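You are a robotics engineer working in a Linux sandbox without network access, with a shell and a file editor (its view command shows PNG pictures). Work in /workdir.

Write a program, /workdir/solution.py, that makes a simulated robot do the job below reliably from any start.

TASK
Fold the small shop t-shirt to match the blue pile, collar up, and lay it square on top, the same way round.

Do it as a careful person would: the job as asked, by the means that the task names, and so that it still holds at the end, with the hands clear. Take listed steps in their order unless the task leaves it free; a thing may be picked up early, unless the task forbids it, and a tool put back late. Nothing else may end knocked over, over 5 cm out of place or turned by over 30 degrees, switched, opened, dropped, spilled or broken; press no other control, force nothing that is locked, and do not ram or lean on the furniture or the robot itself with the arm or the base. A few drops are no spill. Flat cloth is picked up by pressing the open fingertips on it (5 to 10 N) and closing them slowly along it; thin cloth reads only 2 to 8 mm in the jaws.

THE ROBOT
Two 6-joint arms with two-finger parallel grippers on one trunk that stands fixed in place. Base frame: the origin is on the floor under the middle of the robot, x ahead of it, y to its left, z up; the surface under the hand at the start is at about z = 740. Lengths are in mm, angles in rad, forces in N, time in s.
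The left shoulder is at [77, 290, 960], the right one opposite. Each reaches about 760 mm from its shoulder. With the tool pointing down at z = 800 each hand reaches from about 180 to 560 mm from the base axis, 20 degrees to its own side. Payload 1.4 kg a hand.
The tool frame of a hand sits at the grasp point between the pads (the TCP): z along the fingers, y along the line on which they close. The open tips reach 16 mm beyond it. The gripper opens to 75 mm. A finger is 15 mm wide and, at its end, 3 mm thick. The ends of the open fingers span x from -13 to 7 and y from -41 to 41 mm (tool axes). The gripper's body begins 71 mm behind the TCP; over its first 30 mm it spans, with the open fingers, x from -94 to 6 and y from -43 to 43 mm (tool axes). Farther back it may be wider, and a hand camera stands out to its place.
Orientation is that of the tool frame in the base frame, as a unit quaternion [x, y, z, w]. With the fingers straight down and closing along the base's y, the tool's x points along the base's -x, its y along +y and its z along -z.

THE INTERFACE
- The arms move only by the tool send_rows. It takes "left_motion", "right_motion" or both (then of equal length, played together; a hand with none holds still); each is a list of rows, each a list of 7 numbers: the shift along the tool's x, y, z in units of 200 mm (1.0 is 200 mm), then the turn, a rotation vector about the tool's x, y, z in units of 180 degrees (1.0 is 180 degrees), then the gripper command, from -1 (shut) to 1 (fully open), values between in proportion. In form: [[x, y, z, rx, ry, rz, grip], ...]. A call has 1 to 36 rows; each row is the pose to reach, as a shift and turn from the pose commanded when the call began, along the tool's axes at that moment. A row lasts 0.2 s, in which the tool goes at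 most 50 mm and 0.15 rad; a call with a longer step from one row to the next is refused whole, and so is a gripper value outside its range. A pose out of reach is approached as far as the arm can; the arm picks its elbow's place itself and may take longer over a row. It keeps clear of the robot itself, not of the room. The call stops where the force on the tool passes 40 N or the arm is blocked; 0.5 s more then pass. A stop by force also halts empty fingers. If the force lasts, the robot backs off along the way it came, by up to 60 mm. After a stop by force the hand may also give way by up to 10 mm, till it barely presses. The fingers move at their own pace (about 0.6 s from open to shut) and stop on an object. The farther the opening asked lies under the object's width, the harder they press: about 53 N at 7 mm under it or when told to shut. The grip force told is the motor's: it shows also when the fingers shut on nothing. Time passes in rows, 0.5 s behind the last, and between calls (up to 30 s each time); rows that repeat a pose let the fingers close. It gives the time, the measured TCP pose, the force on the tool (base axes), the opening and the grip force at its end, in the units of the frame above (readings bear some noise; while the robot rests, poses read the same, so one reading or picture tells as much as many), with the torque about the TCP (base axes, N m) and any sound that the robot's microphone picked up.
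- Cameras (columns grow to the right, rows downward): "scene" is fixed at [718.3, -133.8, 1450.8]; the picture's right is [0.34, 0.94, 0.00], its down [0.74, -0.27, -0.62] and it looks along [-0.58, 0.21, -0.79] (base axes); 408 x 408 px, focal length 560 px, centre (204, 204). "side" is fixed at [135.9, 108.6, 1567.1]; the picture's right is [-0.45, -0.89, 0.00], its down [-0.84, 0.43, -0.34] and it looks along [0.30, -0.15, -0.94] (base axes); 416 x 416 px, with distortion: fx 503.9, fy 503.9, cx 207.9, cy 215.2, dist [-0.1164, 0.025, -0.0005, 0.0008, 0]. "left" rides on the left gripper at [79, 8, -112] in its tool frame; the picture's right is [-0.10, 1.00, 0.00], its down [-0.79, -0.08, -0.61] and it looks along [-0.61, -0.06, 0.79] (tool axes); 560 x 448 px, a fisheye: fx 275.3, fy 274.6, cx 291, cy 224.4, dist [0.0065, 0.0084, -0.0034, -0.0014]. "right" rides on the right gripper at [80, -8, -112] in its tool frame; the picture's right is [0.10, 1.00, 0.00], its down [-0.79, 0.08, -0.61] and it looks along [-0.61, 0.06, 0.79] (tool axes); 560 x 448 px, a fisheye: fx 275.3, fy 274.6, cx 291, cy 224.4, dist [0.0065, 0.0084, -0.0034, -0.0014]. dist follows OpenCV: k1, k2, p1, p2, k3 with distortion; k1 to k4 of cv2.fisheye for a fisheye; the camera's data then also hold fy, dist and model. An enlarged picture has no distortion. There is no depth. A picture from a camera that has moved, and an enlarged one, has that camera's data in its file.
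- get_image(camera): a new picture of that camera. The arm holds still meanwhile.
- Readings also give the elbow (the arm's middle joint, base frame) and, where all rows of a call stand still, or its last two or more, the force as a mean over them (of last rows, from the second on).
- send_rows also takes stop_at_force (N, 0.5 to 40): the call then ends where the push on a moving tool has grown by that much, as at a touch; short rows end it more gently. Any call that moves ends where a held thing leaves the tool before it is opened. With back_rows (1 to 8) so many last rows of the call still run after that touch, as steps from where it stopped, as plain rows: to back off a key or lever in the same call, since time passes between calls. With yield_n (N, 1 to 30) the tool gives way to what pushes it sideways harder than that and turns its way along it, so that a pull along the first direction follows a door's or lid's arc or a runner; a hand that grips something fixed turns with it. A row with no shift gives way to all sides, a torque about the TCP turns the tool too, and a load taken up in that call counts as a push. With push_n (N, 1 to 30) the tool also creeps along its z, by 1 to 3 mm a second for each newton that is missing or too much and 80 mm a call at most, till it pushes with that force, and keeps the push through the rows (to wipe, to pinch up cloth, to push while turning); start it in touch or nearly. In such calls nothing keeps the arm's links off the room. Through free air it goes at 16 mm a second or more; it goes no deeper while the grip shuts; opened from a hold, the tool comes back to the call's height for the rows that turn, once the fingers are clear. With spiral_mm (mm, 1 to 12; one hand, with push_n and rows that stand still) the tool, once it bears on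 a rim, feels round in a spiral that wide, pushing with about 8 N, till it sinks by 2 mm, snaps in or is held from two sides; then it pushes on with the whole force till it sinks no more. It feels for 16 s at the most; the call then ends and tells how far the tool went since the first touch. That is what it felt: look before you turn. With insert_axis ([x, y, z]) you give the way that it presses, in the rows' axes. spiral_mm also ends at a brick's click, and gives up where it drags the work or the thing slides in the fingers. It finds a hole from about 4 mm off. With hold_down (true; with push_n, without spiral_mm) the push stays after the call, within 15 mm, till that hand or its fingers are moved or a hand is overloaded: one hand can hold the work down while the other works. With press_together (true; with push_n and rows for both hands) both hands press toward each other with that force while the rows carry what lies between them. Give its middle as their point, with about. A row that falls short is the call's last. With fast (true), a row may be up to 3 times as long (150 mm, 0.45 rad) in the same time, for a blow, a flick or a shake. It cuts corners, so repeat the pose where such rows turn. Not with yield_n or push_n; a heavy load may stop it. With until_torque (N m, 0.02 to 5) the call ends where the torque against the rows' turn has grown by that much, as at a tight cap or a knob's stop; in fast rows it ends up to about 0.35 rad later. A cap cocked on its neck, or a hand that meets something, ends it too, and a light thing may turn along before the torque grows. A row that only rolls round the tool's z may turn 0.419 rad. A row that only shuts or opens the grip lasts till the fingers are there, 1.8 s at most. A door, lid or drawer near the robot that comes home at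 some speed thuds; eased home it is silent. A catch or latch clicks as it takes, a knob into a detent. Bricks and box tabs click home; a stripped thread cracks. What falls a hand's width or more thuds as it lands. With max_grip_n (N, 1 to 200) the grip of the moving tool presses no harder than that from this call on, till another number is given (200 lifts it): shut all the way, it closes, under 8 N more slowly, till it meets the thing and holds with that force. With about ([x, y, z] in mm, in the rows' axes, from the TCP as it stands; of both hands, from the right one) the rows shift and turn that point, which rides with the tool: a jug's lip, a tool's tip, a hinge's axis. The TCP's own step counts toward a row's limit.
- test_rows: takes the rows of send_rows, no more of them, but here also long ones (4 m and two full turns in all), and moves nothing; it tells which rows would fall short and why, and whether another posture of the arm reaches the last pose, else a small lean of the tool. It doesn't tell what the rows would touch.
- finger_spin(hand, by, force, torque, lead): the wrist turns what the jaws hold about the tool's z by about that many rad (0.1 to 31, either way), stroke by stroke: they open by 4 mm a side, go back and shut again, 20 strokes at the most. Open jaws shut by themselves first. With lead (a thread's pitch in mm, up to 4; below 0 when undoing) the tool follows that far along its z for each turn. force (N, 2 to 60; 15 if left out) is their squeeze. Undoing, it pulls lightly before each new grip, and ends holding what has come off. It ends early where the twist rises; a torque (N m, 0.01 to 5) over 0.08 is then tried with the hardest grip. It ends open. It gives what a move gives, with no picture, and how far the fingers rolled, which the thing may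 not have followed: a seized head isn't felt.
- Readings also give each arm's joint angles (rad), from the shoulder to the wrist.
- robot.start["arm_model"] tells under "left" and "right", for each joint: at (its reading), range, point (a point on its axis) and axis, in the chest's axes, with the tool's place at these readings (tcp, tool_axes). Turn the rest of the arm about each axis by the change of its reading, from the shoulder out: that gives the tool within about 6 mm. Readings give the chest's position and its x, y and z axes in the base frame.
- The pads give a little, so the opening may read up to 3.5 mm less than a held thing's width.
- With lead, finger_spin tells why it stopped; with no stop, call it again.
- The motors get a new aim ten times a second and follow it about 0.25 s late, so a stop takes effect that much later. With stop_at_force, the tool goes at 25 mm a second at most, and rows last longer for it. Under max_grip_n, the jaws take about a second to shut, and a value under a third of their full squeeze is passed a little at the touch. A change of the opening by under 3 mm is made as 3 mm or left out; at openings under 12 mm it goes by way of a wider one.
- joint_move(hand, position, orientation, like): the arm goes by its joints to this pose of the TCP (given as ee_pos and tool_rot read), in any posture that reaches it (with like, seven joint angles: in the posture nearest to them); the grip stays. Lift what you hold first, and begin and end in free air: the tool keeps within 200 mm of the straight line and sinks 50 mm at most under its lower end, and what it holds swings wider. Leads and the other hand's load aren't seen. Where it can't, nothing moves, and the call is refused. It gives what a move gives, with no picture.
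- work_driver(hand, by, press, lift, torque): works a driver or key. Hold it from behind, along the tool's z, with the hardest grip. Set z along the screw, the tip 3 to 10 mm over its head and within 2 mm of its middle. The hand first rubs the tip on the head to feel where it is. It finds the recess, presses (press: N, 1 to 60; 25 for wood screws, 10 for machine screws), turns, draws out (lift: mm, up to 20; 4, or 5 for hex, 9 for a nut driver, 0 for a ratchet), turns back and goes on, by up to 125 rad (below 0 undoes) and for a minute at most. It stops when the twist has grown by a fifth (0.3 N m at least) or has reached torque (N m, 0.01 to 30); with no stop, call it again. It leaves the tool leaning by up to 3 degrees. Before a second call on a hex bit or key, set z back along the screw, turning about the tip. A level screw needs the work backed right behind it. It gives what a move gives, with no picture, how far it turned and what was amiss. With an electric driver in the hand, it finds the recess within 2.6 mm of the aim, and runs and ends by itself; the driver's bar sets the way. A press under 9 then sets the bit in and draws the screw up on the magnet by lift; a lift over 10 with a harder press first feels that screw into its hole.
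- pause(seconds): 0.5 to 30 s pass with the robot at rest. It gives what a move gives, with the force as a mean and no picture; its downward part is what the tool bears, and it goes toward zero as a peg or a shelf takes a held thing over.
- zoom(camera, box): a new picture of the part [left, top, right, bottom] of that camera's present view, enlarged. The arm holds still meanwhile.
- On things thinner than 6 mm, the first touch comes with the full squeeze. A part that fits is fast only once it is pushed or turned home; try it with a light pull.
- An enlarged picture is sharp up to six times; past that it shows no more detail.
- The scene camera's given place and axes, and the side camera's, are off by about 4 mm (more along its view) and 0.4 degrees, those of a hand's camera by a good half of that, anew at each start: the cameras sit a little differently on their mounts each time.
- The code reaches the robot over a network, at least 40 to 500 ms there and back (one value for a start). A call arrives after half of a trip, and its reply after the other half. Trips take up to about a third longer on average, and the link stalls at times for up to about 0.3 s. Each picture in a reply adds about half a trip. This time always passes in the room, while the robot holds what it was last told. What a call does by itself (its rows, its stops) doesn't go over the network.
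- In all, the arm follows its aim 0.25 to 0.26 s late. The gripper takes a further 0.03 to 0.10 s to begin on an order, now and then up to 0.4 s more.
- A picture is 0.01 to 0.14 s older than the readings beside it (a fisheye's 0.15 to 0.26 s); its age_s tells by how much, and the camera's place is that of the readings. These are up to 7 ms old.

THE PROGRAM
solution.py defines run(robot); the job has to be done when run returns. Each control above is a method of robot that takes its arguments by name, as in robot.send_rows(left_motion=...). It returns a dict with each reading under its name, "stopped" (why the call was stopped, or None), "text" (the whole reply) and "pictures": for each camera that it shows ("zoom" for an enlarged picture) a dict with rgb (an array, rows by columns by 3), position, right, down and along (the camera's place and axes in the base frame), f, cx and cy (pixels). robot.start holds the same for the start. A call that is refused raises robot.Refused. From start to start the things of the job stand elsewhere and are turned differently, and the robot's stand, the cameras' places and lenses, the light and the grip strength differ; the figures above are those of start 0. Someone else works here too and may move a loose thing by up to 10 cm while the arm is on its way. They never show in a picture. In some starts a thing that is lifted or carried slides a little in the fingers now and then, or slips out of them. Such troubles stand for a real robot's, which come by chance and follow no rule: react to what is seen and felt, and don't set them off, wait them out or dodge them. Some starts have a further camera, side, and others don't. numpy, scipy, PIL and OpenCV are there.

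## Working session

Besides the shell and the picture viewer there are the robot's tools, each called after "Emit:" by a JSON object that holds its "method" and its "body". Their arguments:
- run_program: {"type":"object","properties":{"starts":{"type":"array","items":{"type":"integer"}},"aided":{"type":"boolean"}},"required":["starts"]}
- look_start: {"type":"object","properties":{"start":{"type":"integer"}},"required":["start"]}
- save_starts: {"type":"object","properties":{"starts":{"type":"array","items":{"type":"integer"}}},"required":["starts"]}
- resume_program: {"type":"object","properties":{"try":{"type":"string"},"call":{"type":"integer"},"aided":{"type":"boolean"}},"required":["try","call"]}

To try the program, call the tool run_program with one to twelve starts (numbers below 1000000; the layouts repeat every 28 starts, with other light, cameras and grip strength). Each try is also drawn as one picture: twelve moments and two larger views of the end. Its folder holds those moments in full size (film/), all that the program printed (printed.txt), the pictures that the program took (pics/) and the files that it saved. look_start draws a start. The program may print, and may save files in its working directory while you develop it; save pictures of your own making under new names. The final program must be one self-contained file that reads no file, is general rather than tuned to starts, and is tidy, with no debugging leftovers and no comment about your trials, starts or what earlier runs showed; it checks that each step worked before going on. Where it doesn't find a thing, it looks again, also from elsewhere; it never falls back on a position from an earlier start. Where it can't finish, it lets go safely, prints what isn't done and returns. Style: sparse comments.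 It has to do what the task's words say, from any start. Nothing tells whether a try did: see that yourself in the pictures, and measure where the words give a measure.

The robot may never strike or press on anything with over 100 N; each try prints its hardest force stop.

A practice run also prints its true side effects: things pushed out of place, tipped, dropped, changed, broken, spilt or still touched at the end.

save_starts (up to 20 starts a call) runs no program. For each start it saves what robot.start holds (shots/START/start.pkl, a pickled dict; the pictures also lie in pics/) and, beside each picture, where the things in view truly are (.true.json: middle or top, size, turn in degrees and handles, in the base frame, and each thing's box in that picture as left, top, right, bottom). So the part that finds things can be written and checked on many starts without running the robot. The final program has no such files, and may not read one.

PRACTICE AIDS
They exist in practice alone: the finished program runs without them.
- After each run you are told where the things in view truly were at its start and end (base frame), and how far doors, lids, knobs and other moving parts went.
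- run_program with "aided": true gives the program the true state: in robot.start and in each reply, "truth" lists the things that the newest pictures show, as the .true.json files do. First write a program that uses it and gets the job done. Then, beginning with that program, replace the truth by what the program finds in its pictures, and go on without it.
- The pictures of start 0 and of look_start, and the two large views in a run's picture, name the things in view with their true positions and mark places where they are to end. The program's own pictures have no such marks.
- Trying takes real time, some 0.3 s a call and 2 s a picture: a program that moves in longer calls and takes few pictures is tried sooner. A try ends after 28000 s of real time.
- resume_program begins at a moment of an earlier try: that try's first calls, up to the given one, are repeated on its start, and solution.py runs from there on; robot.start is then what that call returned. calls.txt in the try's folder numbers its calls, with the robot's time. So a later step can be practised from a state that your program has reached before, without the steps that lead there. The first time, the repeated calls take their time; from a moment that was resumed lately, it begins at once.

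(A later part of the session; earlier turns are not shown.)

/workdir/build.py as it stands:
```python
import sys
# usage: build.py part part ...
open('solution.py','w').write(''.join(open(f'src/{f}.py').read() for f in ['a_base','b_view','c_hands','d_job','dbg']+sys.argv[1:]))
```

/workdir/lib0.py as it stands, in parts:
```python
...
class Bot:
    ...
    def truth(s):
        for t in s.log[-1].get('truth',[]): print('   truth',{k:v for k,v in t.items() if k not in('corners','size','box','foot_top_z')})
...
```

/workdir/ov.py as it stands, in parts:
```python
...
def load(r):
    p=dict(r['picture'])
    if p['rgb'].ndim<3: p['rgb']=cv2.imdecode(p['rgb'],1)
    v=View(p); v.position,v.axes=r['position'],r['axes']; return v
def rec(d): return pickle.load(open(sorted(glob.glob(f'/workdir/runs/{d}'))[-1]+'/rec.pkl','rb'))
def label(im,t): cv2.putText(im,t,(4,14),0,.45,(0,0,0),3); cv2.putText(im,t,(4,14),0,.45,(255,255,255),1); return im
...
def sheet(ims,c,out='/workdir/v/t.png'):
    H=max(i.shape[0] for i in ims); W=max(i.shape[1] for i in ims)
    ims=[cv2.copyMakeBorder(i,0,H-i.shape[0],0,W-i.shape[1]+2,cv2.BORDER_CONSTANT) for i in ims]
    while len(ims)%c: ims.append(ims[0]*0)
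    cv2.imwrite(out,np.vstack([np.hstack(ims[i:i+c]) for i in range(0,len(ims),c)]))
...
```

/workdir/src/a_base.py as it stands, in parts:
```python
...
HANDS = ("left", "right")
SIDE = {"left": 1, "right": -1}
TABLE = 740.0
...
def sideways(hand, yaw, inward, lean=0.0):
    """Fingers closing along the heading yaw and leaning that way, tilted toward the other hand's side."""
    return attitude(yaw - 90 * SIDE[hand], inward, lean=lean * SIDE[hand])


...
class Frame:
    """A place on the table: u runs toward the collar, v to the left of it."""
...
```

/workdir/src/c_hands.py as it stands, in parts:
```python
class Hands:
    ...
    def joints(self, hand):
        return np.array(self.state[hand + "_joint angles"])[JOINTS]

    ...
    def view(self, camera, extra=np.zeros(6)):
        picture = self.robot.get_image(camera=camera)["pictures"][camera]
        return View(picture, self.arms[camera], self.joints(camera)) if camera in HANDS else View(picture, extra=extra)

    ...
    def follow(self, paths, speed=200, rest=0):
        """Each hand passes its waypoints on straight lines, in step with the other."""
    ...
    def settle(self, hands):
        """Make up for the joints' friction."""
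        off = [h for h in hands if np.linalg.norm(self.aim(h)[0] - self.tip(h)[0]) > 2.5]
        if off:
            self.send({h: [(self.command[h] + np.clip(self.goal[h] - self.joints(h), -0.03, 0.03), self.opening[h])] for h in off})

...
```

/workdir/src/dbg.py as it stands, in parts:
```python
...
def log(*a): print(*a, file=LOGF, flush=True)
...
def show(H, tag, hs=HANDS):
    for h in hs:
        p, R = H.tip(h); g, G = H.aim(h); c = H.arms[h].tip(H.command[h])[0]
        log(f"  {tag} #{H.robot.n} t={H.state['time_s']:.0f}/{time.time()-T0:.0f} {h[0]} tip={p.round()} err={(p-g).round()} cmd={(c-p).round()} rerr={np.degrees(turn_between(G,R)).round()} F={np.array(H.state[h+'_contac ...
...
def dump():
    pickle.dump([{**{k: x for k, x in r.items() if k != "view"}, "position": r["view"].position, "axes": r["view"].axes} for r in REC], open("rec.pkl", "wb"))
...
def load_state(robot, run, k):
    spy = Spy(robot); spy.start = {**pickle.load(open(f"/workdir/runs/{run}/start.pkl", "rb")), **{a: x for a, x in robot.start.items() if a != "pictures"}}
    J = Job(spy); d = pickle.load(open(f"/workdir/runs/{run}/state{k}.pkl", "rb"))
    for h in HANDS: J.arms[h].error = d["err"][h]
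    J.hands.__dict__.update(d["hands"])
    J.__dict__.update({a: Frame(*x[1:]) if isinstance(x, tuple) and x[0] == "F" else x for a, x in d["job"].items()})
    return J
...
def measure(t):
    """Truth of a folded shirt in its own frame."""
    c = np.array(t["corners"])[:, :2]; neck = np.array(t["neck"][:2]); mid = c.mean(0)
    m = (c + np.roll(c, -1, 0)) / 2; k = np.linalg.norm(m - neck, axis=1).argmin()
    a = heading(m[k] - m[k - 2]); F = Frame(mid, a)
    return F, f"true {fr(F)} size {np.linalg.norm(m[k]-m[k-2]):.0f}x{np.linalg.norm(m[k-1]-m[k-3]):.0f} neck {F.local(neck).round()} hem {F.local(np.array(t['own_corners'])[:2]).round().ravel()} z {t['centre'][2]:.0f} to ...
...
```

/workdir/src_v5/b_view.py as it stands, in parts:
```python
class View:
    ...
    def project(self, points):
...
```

View /workdir/v/a.png

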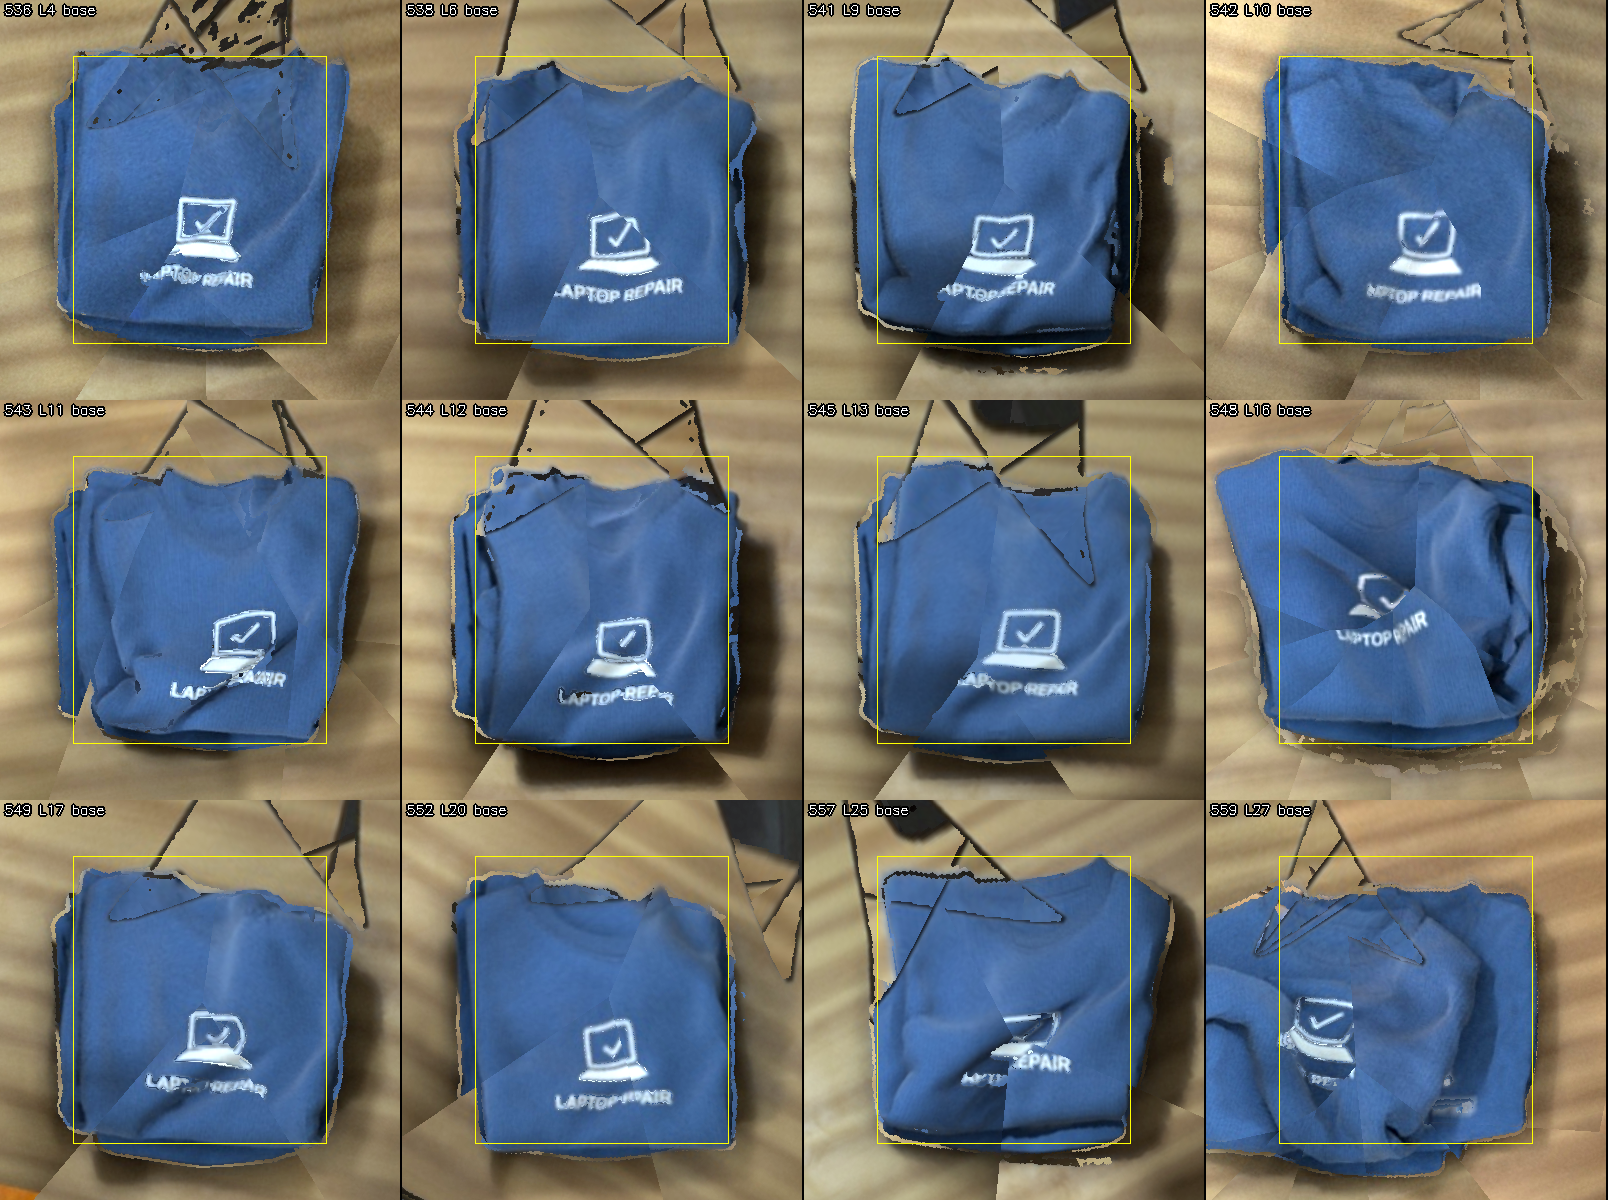

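View /workdir/v/b.png

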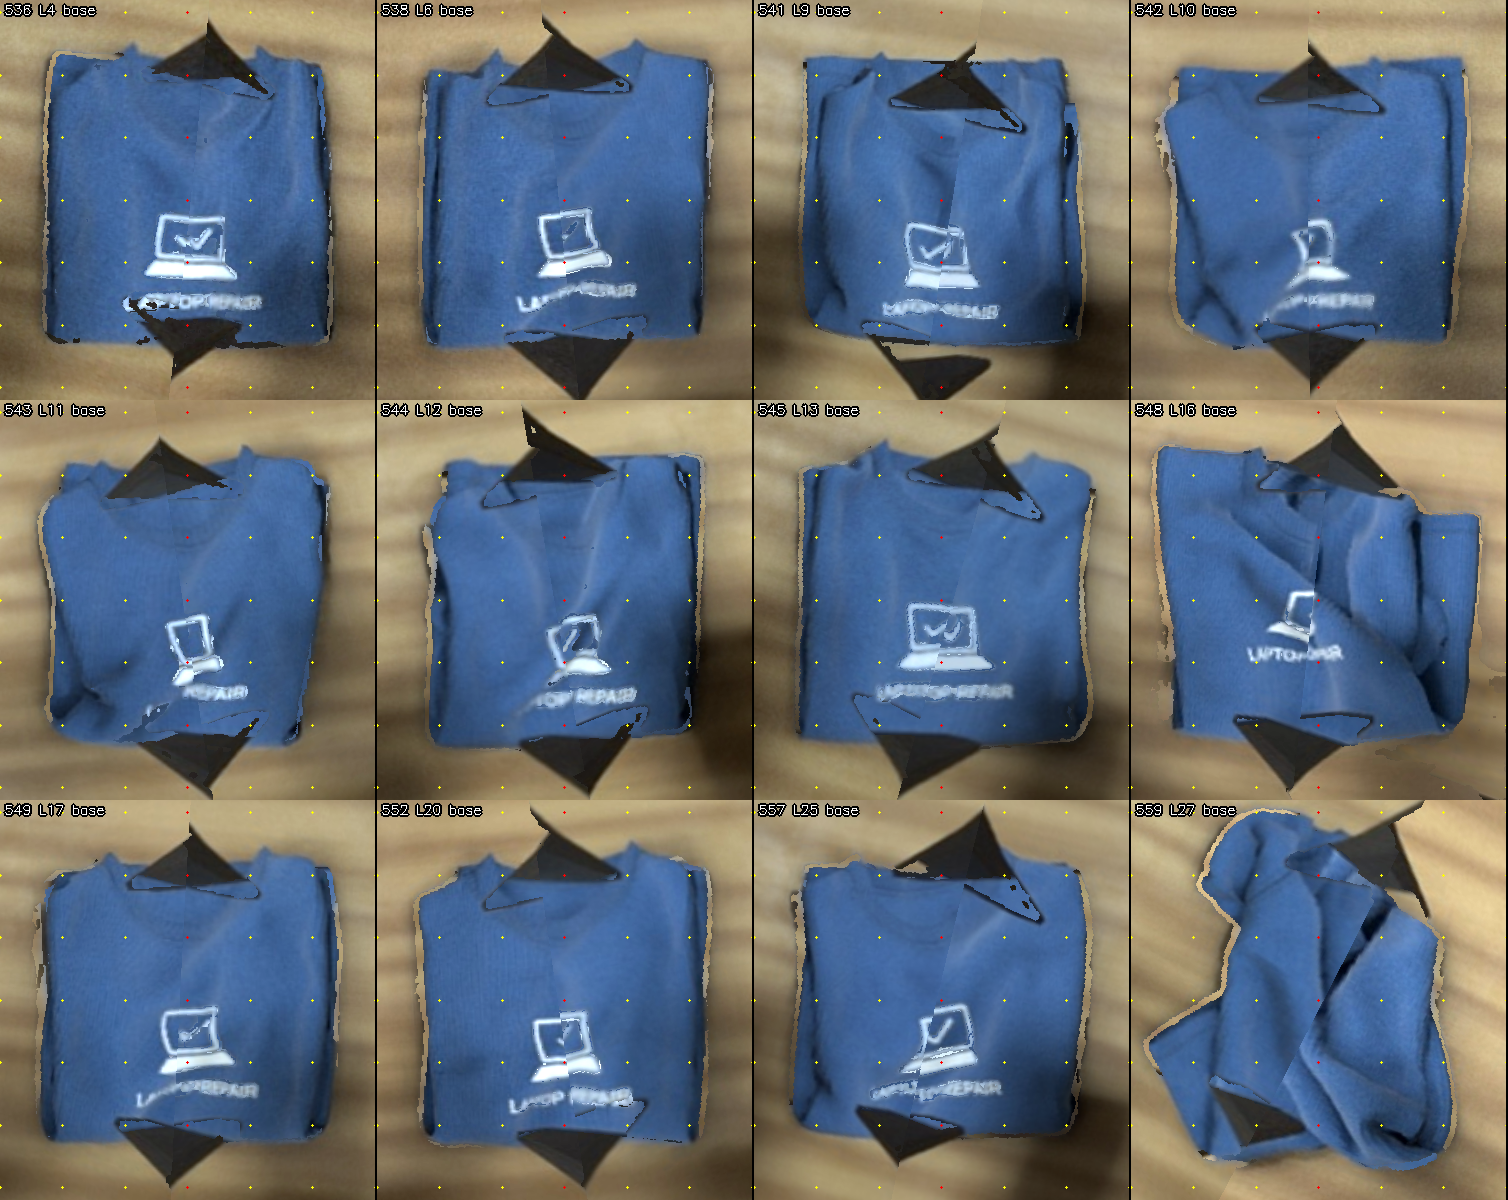

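```bash
cd /workdir && python3 st.py 054 strip; cp v/t.png v/a.png; python3 st.py 054 packet; cp v/t.png v/b.png; for s in 548 559; do echo == $s; sed -n '1,/== 8/p' runs/054_start$s/log.txt | grep -v -E 'agree|^==' | cut -c1-150; done
```

```text
== 548
base
  search (282,46)@10.0 0.89
  search (444,-348)@78.0 0.86
-- 0 call 16 t=18/23 pics 12 shirt (280,64)@9.7 packet None pile (444,-348)@78.0
  press  #24 t=32/45 r tip=[656. -46. 750.] err=[  8.   0. -10.] cmd=[ -8.  -0. -24.] rerr=[ 0. -2.  0.] F=[-2. -1.  4.] w=49.6
  press  #24 t=32/45 l tip=[413.  66. 740.] err=[  7.  -1. -20.] cmd=[ -7.   1. -19.] rerr=[ 0. -1. -0.] F=[-2.  2.  6.] w=50.0
  slide [(array([ 629., -116.]), array([ 0., -2.])), (array([386.,  -3.]), array([-1., -1.]))]
  search (250,-0)@9.7 0.88
-- 1 call 33 t=44/106 pics 16 shirt (252,-6)@10.7 packet None pile (444,-348)@78.0
  refit pic17 [  25 -168] [ 308. -166.] -> [7. 0.] 0.4 []
  press  #40 t=54/122 r tip=[ 314. -165.  746.] err=[  3.   1. -14.] cmd=[ -2.  -1. -14.] rerr=[ 1. -0. -0.] F=[-0. -1.  7.] w=35.5
  close  #41 t=57/145 r tip=[ 313. -159.  746.] err=[  1.   7. -14.] cmd=[ -1.  -7. -14.] rerr=[ 2.  0. -1.] F=[1. 0. 8.] w=2.2
  carry #42 t=60/168 r tip=[285. -56. 753.] err=[-0. -8.  7.] cmd=[ 0.  8. -7.] rerr=[-1.  0.  1.] F=[-3. -4.  3.] w=2.2
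  search (253,-9)@10.7 0.87
-- 2 call 49 t=67/196 pics 21 shirt (251,-9)@11.2 packet None pile (444,-348)@78.0
  refit pic22 [ 347 -249] [ 639. -186.] -> [2. 3.] -2.2 []
  press  #56 t=78/213 r tip=[ 642. -180.  747.] err=[  5.   3. -13.] cmd=[ -8.  -4. -25.] rerr=[ 0. -1.  0.] F=[-1. -0.  4.] w=35.9
  close  #57 t=82/238 r tip=[ 646. -180.  746.] err=[  8.   4. -14.] cmd=[-12.  -5. -25.] rerr=[ 1. -2. -0.] F=[1. 1. 5.] w=1.9
  strain 6.9 [616.  88. 785.] q [35. 74. 40. 22. 93.  1.]
  strain 6.6 [615.  99. 755.] q [36. 78. 40. 17. 92. -1.]
  carry #58 t=87/276 r tip=[615.  89. 760.] err=[  0. -10.   5.] cmd=[-0. 10. -5.] rerr=[-1.  1. -2.] F=[-6. -4.  2.] w=1.9
  strain 6.6 [615.  99. 755.] q [36. 78. 40. 17. 92. -1.]
  strain 6.6 [615.  99. 763.] q [36. 77. 40. 18. 92. -1.]
  strain 10.4 [612. 124. 763.] q [38. 78. 40. 13. 93. -0.]
  strain 11.6 [612. 124. 835.] q [38. 70. 40. 19. 93. -0.]
  search (251,-17)@11.2 0.88
-- 3 call 65 t=94/298 pics 26 shirt (253,-14)@11.1 packet None pile (444,-348)@78.0
   truth 771.0 [ 18. -36.  -0. 181. 388. 276. 371.  30. 477.  -2.]
  refit pic27 [ 25 168] [245. 156.] -> [-1. -1.] 0.6 []
  press  #72 t=106/313 l tip=[245. 154. 743.] err=[  3.  -2. -17.] cmd=[ -6.  -2. -10.] rerr=[-1. -0.  0.] F=[1. 2. 8.] w=35.9
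  close  #73 t=109/331 l tip=[245. 147. 743.] err=[  4. -10. -17.] cmd=[ -7.   6. -10.] rerr=[-3. -0.  1.] F=[2. 0. 9.] w=3.0
  carry #74 t=111/352 l tip=[267.  47. 751.] err=[-1.  9.  5.] cmd=[ 1. -9. -5.] rerr=[ 1. -1. -1.] F=[-2.  3.  2.] w=3.0
  search (255,-19)@11.1 0.91
-- 4 call 81 t=121/378 pics 31 shirt (253,-16)@10.8 packet None pile (444,-348)@78.0
   truth 767.0 [ 15. -29.   7.  49. 348. 257. 370.  35. 478.   4.]
  refit pic32 [347 249] [547. 293.] -> [-5.  6.] 2.6 []
  press  #92 t=136/406 l tip=[551. 298. 739.] err=[ 13.   0. -21.] cmd=[ -7.   4. -24.] rerr=[-0. -3.  0.] F=[-3. -1.  6.] w=35.1
  close  #93 t=140/426 l tip=[551. 294. 739.] err=[ 14.  -4. -21.] cmd=[ -8.   8. -24.] rerr=[-1. -3.  0.] F=[-4. -0.  8.] w=2.2
  carry #94 t=145/466 l tip=[630.  24. 758.] err=[-1.  4. 12.] cmd=[  1.  -4. -12.] rerr=[-1.  1.  1.] F=[2. 0. 2.] w=1.9
  search (245,-11)@10.8 0.89
-- 5 call 101 t=152/496 pics 36 shirt (247,-11)@10.6 packet None pile (444,-348)@78.0
   truth 770.0 [ 20. -36.  21.  18. 378. -43. 377.  24. 482.   2.]
  press  #108 t=164/528 r tip=[489.  34. 750.] err=[  7.   1. -10.] cmd=[ -7.  -1. -24.] rerr=[ 0. -1.  0.] F=[-2. -2.  4.] w=49.6
  slide [(array([286.,  -3.]), array([-14.,  -5.]))]
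  refit pic40 (420, 0) [463.  30.] -> [-10.  11.] 0.5 [100. 113.]
-- 6 call 120 t=178/619 pics 40 shirt (39,-42)@11.1 packet None pile (444,-348)@78.0
  refit pic42 (446, 0) [477.  44.] -> [0. 3.] 0.8 [ 94. 104.]
  press  #128 t=188/647 l tip=[474. 116. 747.] err=[  3.  -4. -13.] cmd=[ -8.  -1. -20.] rerr=[-0. -1.  0.] F=[-2.  2.  8.] w=63.3
  press  #128 t=188/647 r tip=[506. -29. 751.] err=[ 4.  2. -9.] cmd=[ -8.   2. -23.] rerr=[ 0. -1. -0.] F=[-2. -3.  6.] w=63.6
  close  #129 t=201/756 l tip=[473. 109. 747.] err=[  2. -10. -13.] cmd=[ -7.   6. -20.] rerr=[-3. -0.  0.] F=[-4.  3.  8.] w=4.1
  close  #129 t=201/756 r tip=[502. -25. 751.] err=[ 0.  7. -9.] cmd=[ -4.  -2. -23.] rerr=[2. 0. 0.] F=[-3. -3.  6.] w=3.0
  carry #130 t=205/802 l tip=[581. 153. 944.] err=[-4. -0.  1.] cmd=[ 4.  0. -1.] rerr=[-0. -0.  0.] F=[-6.  0. -2.] w=4.1
  carry #130 t=205/802 r tip=[623.   4. 952.] err=[0. 0. 9.] cmd=[-0. -0. -9.] rerr=[ 0. -1. -1.] F=[-7. -2. -2.] w=2.6
  refit pic46 (0, 0) [286.  -1.] -> [ 29. -13.] 1.5 [106. 113.]
  strain 6.4 [590. -11. 948.] q [ 25.  53.  40.  56.  69. -68.]
  carry #135 t=209/841 l tip=[450. 116. 882.] err=[ 2.  6. -8.] cmd=[-2. -6.  8.] rerr=[1. 1. 0.] F=[ 6. -2.  0.] w=4.1
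  carry #135 t=209/841 r tip=[489. -41. 877.] err=[  0.  -3. -13.] cmd=[-0.  3. 13.] rerr=[-1.  1. -1.] F=[8. 4. 0.] w=2.6
  refit pic50 (0, 0) [317.  -7.] -> [-1. -5.] 1.0 [105. 108.]
  carry #140 t=213/889 l tip=[356.  77. 767.] err=[ 8. -2.  9.] cmd=[-8.  2. -9.] rerr=[-1. -1. -0.] F=[1. 0. 2.] w=4.1
  carry #140 t=213/889 r tip=[395. -74. 755.] err=[ 3. -4. -3.] cmd=[-3.  4.  3.] rerr=[-1.  0. -0.] F=[ 5. -0. -0.] w=3.0
-- 7 call 143 t=220/975 pics 50 shirt (39,-42)@11.1 packet (428,22)@196.5 pile (444,-348)@78.0
== 559
base
  search (299,78)@5.0 0.89
  search (500,-412)@-24.0 0.84
-- 0 call 16 t=16/23 pics 12 shirt (295,74)@6.0 packet None pile (500,-412)@-24.0
  press  #25 t=30/58 r tip=[663. -61. 743.] err=[  7.  -2. -17.] cmd=[ -7.   2. -24.] rerr=[-0. -2. -0.] F=[-5. -3.  4.] w=50.0
  press  #25 t=30/58 l tip=[427.  53. 741.] err=[  4.  -3. -19.] cmd=[ -4.   3. -19.] rerr=[-1. -1. -0.] F=[-1.  1.  5.] w=49.0
  slide [(array([ 636., -159.]), array([ 0., -4.])), (array([403., -45.]), array([-1.,  0.]))]
  search (266,-20)@6.0 0.94
-- 1 call 35 t=42/130 pics 16 shirt (270,-19)@6.0 packet None pile (500,-412)@-24.0
  refit pic17 [  25 -168] [ 313. -183.] -> [7. 4.] -0.6 []
  press  #43 t=52/154 r tip=[ 320. -178.  742.] err=[  5.   2. -18.] cmd=[ -5.  -1. -15.] rerr=[ 0. -1. -0.] F=[-0. -1.  6.] w=35.6
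  close  #44 t=54/170 r tip=[ 319. -172.  742.] err=[  3.   8. -18.] cmd=[ -4.  -7. -15.] rerr=[ 2. -0. -1.] F=[0. 1. 8.] w=2.9
  carry #45 t=56/188 r tip=[301. -71. 753.] err=[ 1. -7.  7.] cmd=[-1.  7. -7.] rerr=[-1. -0.  0.] F=[-4. -3.  2.] w=2.9
  search (267,-18)@6.0 0.92
-- 2 call 52 t=63/212 pics 21 shirt (266,-23)@6.2 packet None pile (500,-412)@-24.0
  refit pic22 [ 347 -249] [ 638. -233.] -> [-1.  4.] -2.7 []
  press  #60 t=74/234 r tip=[ 638. -229.  741.] err=[  6.   1. -19.] cmd=[ -7.  -3. -24.] rerr=[ 0. -1. -0.] F=[-3. -0.  5.] w=36.0
  close  #61 t=78/266 r tip=[ 643. -228.  741.] err=[ 11.   2. -19.] cmd=[-12.  -4. -25.] rerr=[ 0. -2. -0.] F=[-3.  0.  4.] w=2.2
  strain 6.1 [639.  42. 783.] q [31. 73. 40. 22. 91.  1.]
  carry #62 t=83/338 r tip=[637.  44. 759.] err=[-2. -9.  7.] cmd=[ 2.  9. -7.] rerr=[-1.  1. -2.] F=[-8. -6.  1.] w=2.2
  strain 9.3 [639.  78. 760.] q [33. 77. 40. 13. 91.  0.]
  strain 10.7 [639.  78. 835.] q [33. 69. 40. 20. 91.  0.]
  search (264,-27)@6.2 0.95
-- 3 call 69 t=89/357 pics 26 shirt (266,-27)@6.4 packet None pile (500,-412)@-24.0
   truth 771.0 [ 17. -23.   6. 182. 392. 276. 374.  29. 481.  -1.]
  refit pic27 [ 25 168] [273. 142.] -> [ 3. -5.] 0.4 []
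  press  #76 t=99/371 l tip=[275. 138. 743.] err=[  2.  -2. -17.] cmd=[ -2.  -3. -12.] rerr=[-0. -0.  0.] F=[-1.  2.  8.] w=35.6
  close  #77 t=102/388 l tip=[275. 131. 744.] err=[  1. -10. -16.] cmd=[ -1.   4. -13.] rerr=[-2.  0.  1.] F=[-1.  0.  8.] w=2.5
  carry #78 t=104/406 l tip=[286.  31. 752.] err=[-0.  8.  6.] cmd=[ 0. -8. -6.] rerr=[ 1. -0. -0.] F=[-3.  4.  2.] w=2.5
  search (263,-24)@6.4 0.92
-- 4 call 85 t=113/433 pics 31 shirt (266,-23)@5.8 packet None pile (500,-412)@-24.0
   truth 772.0 [ 12. -19.  14.  44. 351. 254. 373.  29. 481.   1.]
  refit pic32 [347 249] [586. 260.] -> [-5. -6.] 3.5 []
  press  #95 t=126/460 l tip=[586. 253. 738.] err=[  8.  -0. -22.] cmd=[ -7.  -0. -26.] rerr=[-0. -2.  0.] F=[-2.  1.  6.] w=36.0
  close  #96 t=129/486 l tip=[590. 249. 738.] err=[ 13.  -4. -22.] cmd=[-11.   4. -26.] rerr=[-1. -3.  1.] F=[-2. -0.  7.] w=1.8
  carry #97 t=134/531 l tip=[641. -12. 752.] err=[-5.  8.  5.] cmd=[ 5. -8. -5.] rerr=[-0.  2.  1.] F=[-7.  4.  2.] w=1.4
  strain 6.3 [651. -44. 755.] q [ 32.  76.  40.  15. 100.  11.]
  strain 7.8 [651. -44. 835.] q [ 32.  68.  40.  22. 100.  10.]
  search (260,-20)@5.8 0.94
-- 5 call 104 t=141/553 pics 36 shirt (261,-19)@5.8 packet None pile (500,-412)@-24.0
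   truth 773.0 [ 16. -24.  23.  19. 397. -23. 379.  25. 485.  -3.]
  press  #113 t=152/582 r tip=[494.   5. 742.] err=[  7.   1. -18.] cmd=[ -7.  -1. -23.] rerr=[ 0. -1.  0.] F=[-2. -1.  4.] w=50.0
  slide [(array([289., -16.]), array([-12., -10.]))]
  refit pic40 (420, 0) [480.   3.] -> [-8.  8.] 5.0 [112. 105.]
-- 6 call 125 t=165/665 pics 40 shirt (59,-69)@10.8 packet None pile (500,-412)@-24.0
  refit pic42 (446, 0) [497.  15.] -> [-3. -1.] 0.4 [105.  99.]
  press  #134 t=175/700 l tip=[492.  95. 744.] err=[  3.  -2. -16.] cmd=[ -7.  -1. -25.] rerr=[-1. -0.  1.] F=[-3.  4.  9.] w=65.2
  press  #134 t=175/700 r tip=[521. -57. 745.] err=[  2.   3. -15.] cmd=[ -9.   2. -26.] rerr=[ 0. -0. -0.] F=[ 0. -2.  6.] w=63.4
  close  #135 t=183/783 l tip=[490.  86. 744.] err=[  2. -11. -16.] cmd=[ -5.   7. -25.] rerr=[-3.  0.  0.] F=[-4.  2.  9.] w=4.3
  close  #135 t=183/783 r tip=[515. -53. 744.] err=[ -4.   7. -16.] cmd=[ -3.  -2. -25.] rerr=[ 1.  1. -0.] F=[-5. -4.  7.] w=3.6
  carry #136 t=187/828 l tip=[584. 104. 944.] err=[-6. -3.  1.] cmd=[ 6.  3. -1.] rerr=[-0. -0. -0.] F=[-6.  2. -2.] w=4.3
  carry #136 t=187/828 r tip=[609. -53. 945.] err=[-3. -1.  2.] cmd=[ 3.  1. -2.] rerr=[ 0. -0. -0.] F=[-9. -2. -4.] w=3.6
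  refit pic46 (0, 0) [276. -17.] -> [33. -8.] -2.4 [113. 117.]
  carry #141 t=190/866 l tip=[462.  78. 882.] err=[ 4.  3. -8.] cmd=[-4. -3.  8.] rerr=[1. 1. 1.] F=[ 6. -3.  0.] w=4.3
  carry #141 t=190/866 r tip=[471. -88. 879.] err=[ -2.  -3. -11.] cmd=[ 2.  3. 11.] rerr=[-1.  2. -1.] F=[6. 2. 0.] w=3.6
  refit pic50 (0, 0) [309. -20.] -> [-1. -1.] 0.8 [106. 106.]
  carry #146 t=193/905 l tip=[360.  65. 762.] err=[6. 1. 4.] cmd=[-6. -1. -4.] rerr=[-0. -1. -0.] F=[ 2. -0.  1.] w=4.3
  carry #146 t=193/905 r tip=[374. -97. 755.] err=[ 2. -2. -3.] cmd=[-2.  2.  3.] rerr=[-0.  0.  0.] F=[4. 1. 0.] w=3.6
-- 7 call 149 t=201/1018 pics 50 shirt (59,-69)@10.8 packet (424,-9)@186.3 pile (500,-412)@-24.0
```

View /workdir/v/a.png

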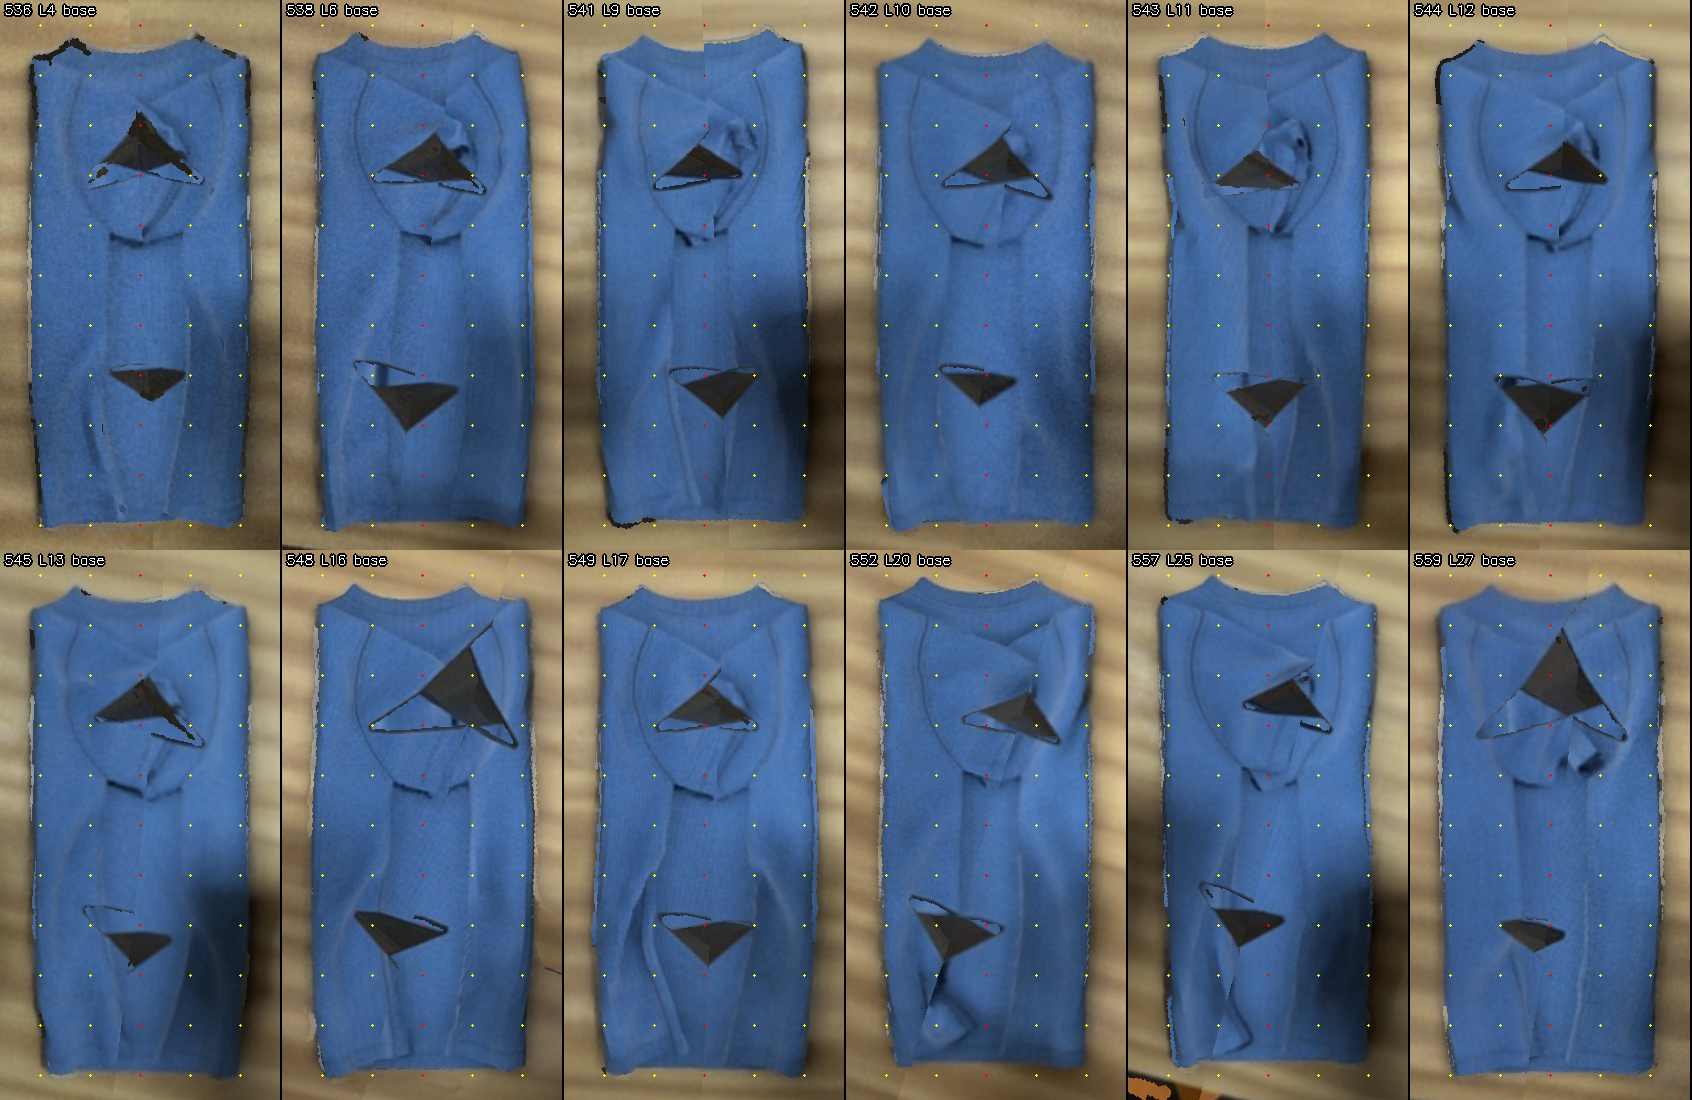

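View /workdir/v/b.png

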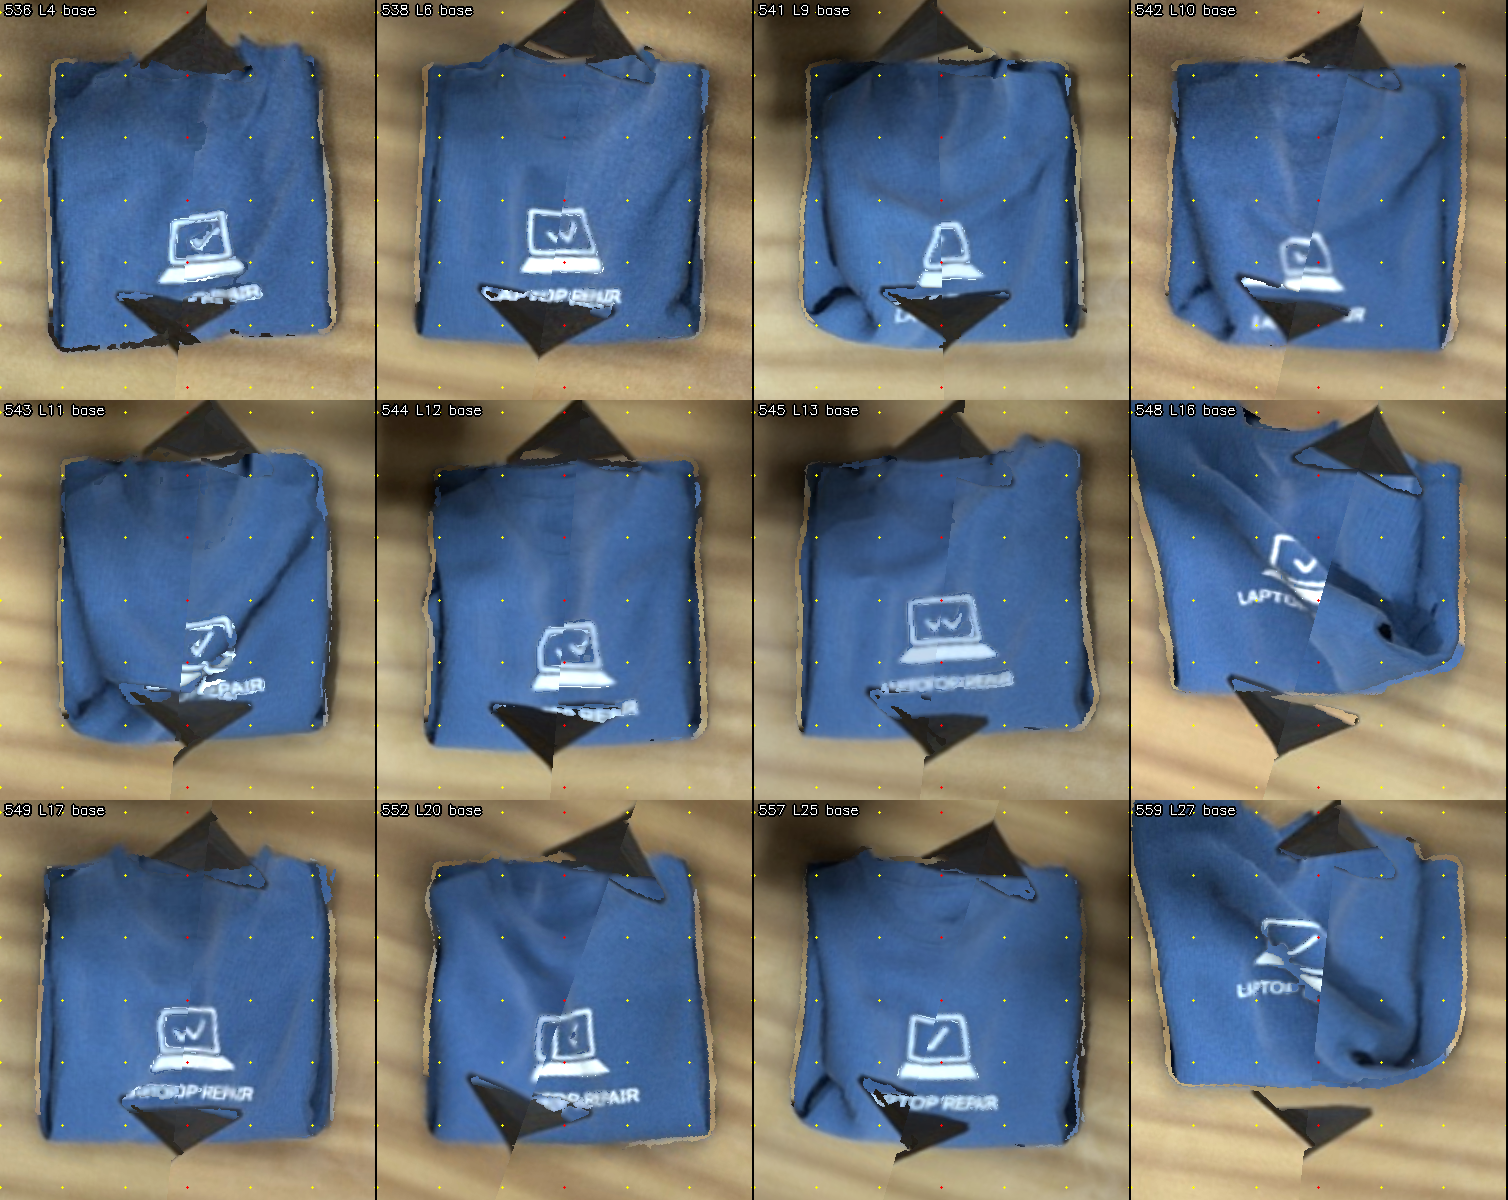

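```bash
cd /workdir && sed -n '138,146p' runs/054_start548/calls.txt | cut -c1-400; ls runs/054_start548/film runs/054_start548/pics | head -30; cat snaps.py
```

```text
138 209.8 s get_image
139 210.1 s get_image
140 213.0 s send_rows
141 215.9 s send_rows
142 216.8 s send_rows
143 220.4 s send_rows
144 227.4 s send_rows
145 227.5 s get_image
146 231.8 s send_rows
runs/054_start548/film:
00_0s.png
01_35s.png
02_57s.png
03_87s.png
04_121s.png
05_153s.png
06_188s.png
07_240s.png
08_316s.png
09_379s.png
10_413s.png
11_462s.png

runs/054_start548/pics:
000_left.json
000_left.png
000_right.json
000_right.png
000_scene.json
000_scene.png
000_side.json
000_side.png
001_left.json
001_left.png
002_right.json
002_right.png
004_left.json
004_left.png
005_right.json
from ov import *
ims=[]
for d in sys.argv[2:]:
  R=rec(d)
  for r in R:
    if r['cam'] in HANDS: im=cv2.resize(load(r).picture['rgb'][60:300,140:440,::-1],(275,220),interpolation=cv2.INTER_AREA)
    else:
        v=load(r); x,y=v.project(np.array([[380,60,770.]])); x,y=int(x[0]),int(y[0]); im=cv2.resize(v.picture['rgb'][max(y-88,0):y+88,max(x-110,0):x+110,::-1],(275,220),interpolation=cv2.INTER_CUBIC)
    ims.append(label(np.uint8(np.clip(im*(105/np.median(im)),0,255)),f"{d[:3]} {r['tag']} {r['cam']}"))
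sheet(ims,int(sys.argv[1]))
```

```bash
cd /workdir && for d in runs/054_* runs/043_start509; do echo $d $(sed -n '/== 7/,/== 8/p' $d/log.txt | grep -E 'close|carry' | sed -n '1,2p;7,8p' | sed 's/.* \([lr]\) tip=\[[^ ]* *[^ ]* *\([0-9.-]*\) *\([0-9.]*\)\] err=\(\[[^]]*\]\).*w=/\1 \3 \4 w/'); done
cat > src/g3.py <<'E'

def run(robot):
    J = load_state(robot, "054_start559", 7); H = J.hands
    H.command = {h: H.joints(h) for h in HANDS}; H.goal = dict(H.command); H.opening = dict.fromkeys(HANDS, 0)
    F = Frame(J.packet(116, 0), J.packet.angle - 180)
    def snap(tag):
        TAG[0] = tag; H.view("right"); H.view("scene"); show(H, tag); t = H.robot.truth.get("shirt"); log("   ", measure(t)[1])
    def both(u, out, z, lean, *w): return {h: (F(u, (80 + out) * SIDE[h], TABLE + z), sideways(h, F.angle, 30, lean), *w) for h in HANDS}
    def path(*points): return {h: [p[h] for p in points] for h in HANDS}
    snap("held")
    H.follow(path(both(55, 0, 18, 0, 30)), 120); snap("open")
    H.follow(path(both(55, 28, 75, 0)), 120); snap("up")
    H.follow(path(both(115, 5, 75, 10, 0), both(115, 5, 46, 10)), 120); H.settle(HANDS); snap("mid")
    H.follow(path(both(20, 5, 46, 10), both(-12, 12, 49, -3)), 120); snap("swept")
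    H.follow(path(both(-12, 45, 110, -10)), 120); snap("off")
    dump()
E
python3 build.py g3; echo 55 > base.txt
```

```text
runs/054_start536 l [ 11. -12. -11.] w5.4 r [ -0. 4. -12.] w3.2 l [11. -3. 10.] w4.9 r [ 5. -0. -1.] w3.1
runs/054_start538 l [ 7. -13. -11.] w3.2 r [ -2. 4. -15.] w4.3 l [ 4. -5. 9.] w2.9 r 758. [7. 1. 0.] w4.1
runs/054_start541 l [ -5. -7. -14.] w4.3 r [ -0. 6. -11.] w3.5 l [ 7. -2. 7.] w4.3 r [5. 1. 1.] w3.2
runs/054_start542 l [ 6. -12. -13.] w3.2 r [ -1. 5. -10.] w3.2 l [ 7. -2. 8.] w2.4 r [ 5. -4. -2.] w3.2
runs/054_start543 l [ 6. -7. -14.] w6.0 r [ -1. 7. -14.] w2.2 l [ 9. -2. 7.] w4.2 r [ 4. -0. -3.] w2.2
runs/054_start544 l [ 1. -7. -16.] w3.9 r [ 6. 9. -17.] w2.4 l [ 8. -3. 8.] w3.6 r [ 1. -2. -4.] w2.4
runs/054_start545 l [ 4. -10. -17.] w3.1 r [ 0. 5. -15.] w4.8 l [ 6. -4. 9.] w3.1 r 759. [6. 2. 1.] w4.1
runs/054_start548 l [ 2. -10. -13.] w4.1 r [ 0. 7. -9.] w3.0 l [ 8. -2. 9.] w4.1 r [ 3. -4. -3.] w3.0
runs/054_start549 l [ 1. -9. -14.] w8.1 r [ -3. 8. -15.] w2.3 l [ 9. -3. 10.] w4.1 r [ 1. 1. -1.] w2.3
runs/054_start552 l [ 4. -13. -15.] w4.6 r [ -2. 3. -15.] w2.3 l [ 9. -3. 11.] w4.1 r [ 0. -0. -2.] w2.3
runs/054_start557 l [ -1. -9. -15.] w3.4 r [ -2. 6. -15.] w8.2 l [ 4. -4. 8.] w3.1 r 760. [2. 1. 2.] w4.1
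runs/054_start559 l [ 2. -11. -16.] w4.3 r [ -4. 7. -16.] w3.6 l [6. 1. 4.] w4.3 r [ 2. -2. -3.] w3.6
runs/043_start509 l [ 7. -9. -12.] w4.5 r [ -3. 5. -12.] w3.6 l [ 9. -1. 9.] w3.4 r [ 0. 1. -1.] w3.4
```

Emit:
{"method": "resume_program", "body": {"try": "054_start559", "call": 146, "aided": true}}

```text
start 559: the program ran to its end; ended at 204 s after 18 calls; force stops 0; side effects: none; picture: runs/055_start559/film.png
truly, at the start (base frame, mm): small shop t-shirt middle [554.0, 101.0, 742.0], its own corners (two of the hem, then the upper outer ends) [[314.0, -107.0, 742.0], [277.0, 256.0, 743.0], [652.0, 387.0, 743.0], [708.0, -159.0, 743.0]], the middle of its top edge [777.0, 124.0, 742.0], 100% lying open; folded blue t-shirt middle [510.0, -421.0, 771.0], turned -115.0 degrees; folded blue t-shirt middle [520.0, -416.0, 750.0], turned -118.0 degrees
truly, at the end (base frame, mm): small shop t-shirt middle [427.0, -11.0, 752.0], its own corners (two of the hem, then the upper outer ends) [[319.0, -52.0, 750.0], [311.0, 20.0, 750.0], [394.0, 1.0, 749.0], [398.0, -56.0, 757.0]], the middle of its top edge [317.0, -37.0, 749.0], 29% lying open; folded blue t-shirt middle [510.0, -421.0, 771.0], turned -115.0 degrees; folded blue t-shirt middle [520.0, -416.0, 750.0], turned -118.0 degrees
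```

```bash
cd /workdir; cat runs/055_start559/log.txt | cut -c1-170; python3 - <<'E'
from ov import *
R=rec('055_start559'); ims=[]
for r in R:
    if r['cam'] in HANDS: im=cv2.resize(load(r).picture['rgb'][40:360,90:490,::-1],(500,400))
    else:
        v=load(r); x,y=v.project(np.array([[400,-20,770.]])); x,y=int(x[0]),int(y[0]); im=cv2.resize(v.picture['rgb'][max(y-100,0):y+100,max(x-125,0):x+125,::-1],(500,400),interpolation=cv2.INTER_CUBIC)
    ims.append(label(np.uint8(np.clip(im*(105/np.median(im)),0,255)),f"{r['tag']} {r['cam']}"))
sheet(ims,4)
E
```

```text
  held #2 t=193/1044 l tip=[360.  65. 762.] err=[0. 0. 0.] cmd=[0. 0. 0.] rerr=[0. 0. 0.] F=[2. 0. 2.] w=4.3
  held #2 t=193/1044 r tip=[374. -97. 755.] err=[0. 0. 0.] cmd=[0. 0. 0.] rerr=[0. 0. 0.] F=[4. 1. 0.] w=3.6
    true (422,-10)@-175.0 size 222x206 neck [27. -9.] hem [107.  32. 108. -39.] z 753 top 794
  open #5 t=195/1063 l tip=[353.  63. 759.] err=[-2. -1.  1.] cmd=[ 2.  1. -1.] rerr=[-0. -0. -0.] F=[1. 0. 1.] w=30.2
  open #5 t=195/1063 r tip=[370. -97. 754.] err=[-2. -2. -4.] cmd=[2. 2. 4.] rerr=[-0.  1. -0.] F=[ 3.  0. -1.] w=29.5
    true (423,-10)@-175.0 size 222x206 neck [ 21. -10.] hem [108.  33. 109. -39.] z 753 top 799
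  up #8 t=196/1080 l tip=[350.  87. 806.] err=[-2. -5. -9.] cmd=[2. 5. 9.] rerr=[ 0. -0.  1.] F=[ 1. -1. -1.] w=30.2
  up #8 t=196/1080 r tip=[ 370. -121.  805.] err=[ -5.   2. -10.] cmd=[ 5. -2. 10.] rerr=[-1.  1. -1.] F=[-1.  0. -2.] w=29.5
    true (424,-8)@-174.4 size 225x202 neck [109.  18.] hem [109.  33. 110. -39.] z 752 top 777
  mid #12 t=199/1091 l tip=[410.  75. 783.] err=[-4. -1. -4.] cmd=[12.  3.  0.] rerr=[ 0.  0. -0.] F=[-2.  0.  1.] w=0.0
  mid #12 t=199/1091 r tip=[432. -92. 785.] err=[ 0.  1. -1.] cmd=[ -0.  -3. -10.] rerr=[ 0.  0. -0.] F=[-0. -0.  2.] w=0.0
    true (424,-8)@-174.4 size 225x202 neck [109.  18.] hem [109.  33. 110. -39.] z 752 top 776
  swept #15 t=202/1101 l tip=[279.  71. 779.] err=[ -8.   3. -10.] cmd=[ 8. -3. 10.] rerr=[ 2. -0.  1.] F=[-1. -1. -3.] w=0.0
  swept #15 t=202/1101 r tip=[ 306. -111.  790.] err=[-0.  3.  2.] cmd=[ 0. -3. -2.] rerr=[-0. -1. -1.] F=[-3.  0. -0.] w=0.0
    true (424,-8)@-174.4 size 225x202 neck [109.  18.] hem [109.  33. 110. -39.] z 752 top 776
  off #18 t=203/1103 l tip=[278.  99. 838.] err=[ -5.  -2. -12.] cmd=[ 5.  2. 12.] rerr=[1. 0. 1.] F=[-1. -1. -2.] w=0.0
  off #18 t=203/1103 r tip=[ 307. -145.  842.] err=[-3.  2. -8.] cmd=[ 3. -2.  8.] rerr=[-1.  0. -1.] F=[ 0.  0. -2.] w=0.0
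    true (424,-8)@-174.4 size 225x202 neck [109.  18.] hem [109.  33. 110. -39.] z 752 top 776
```

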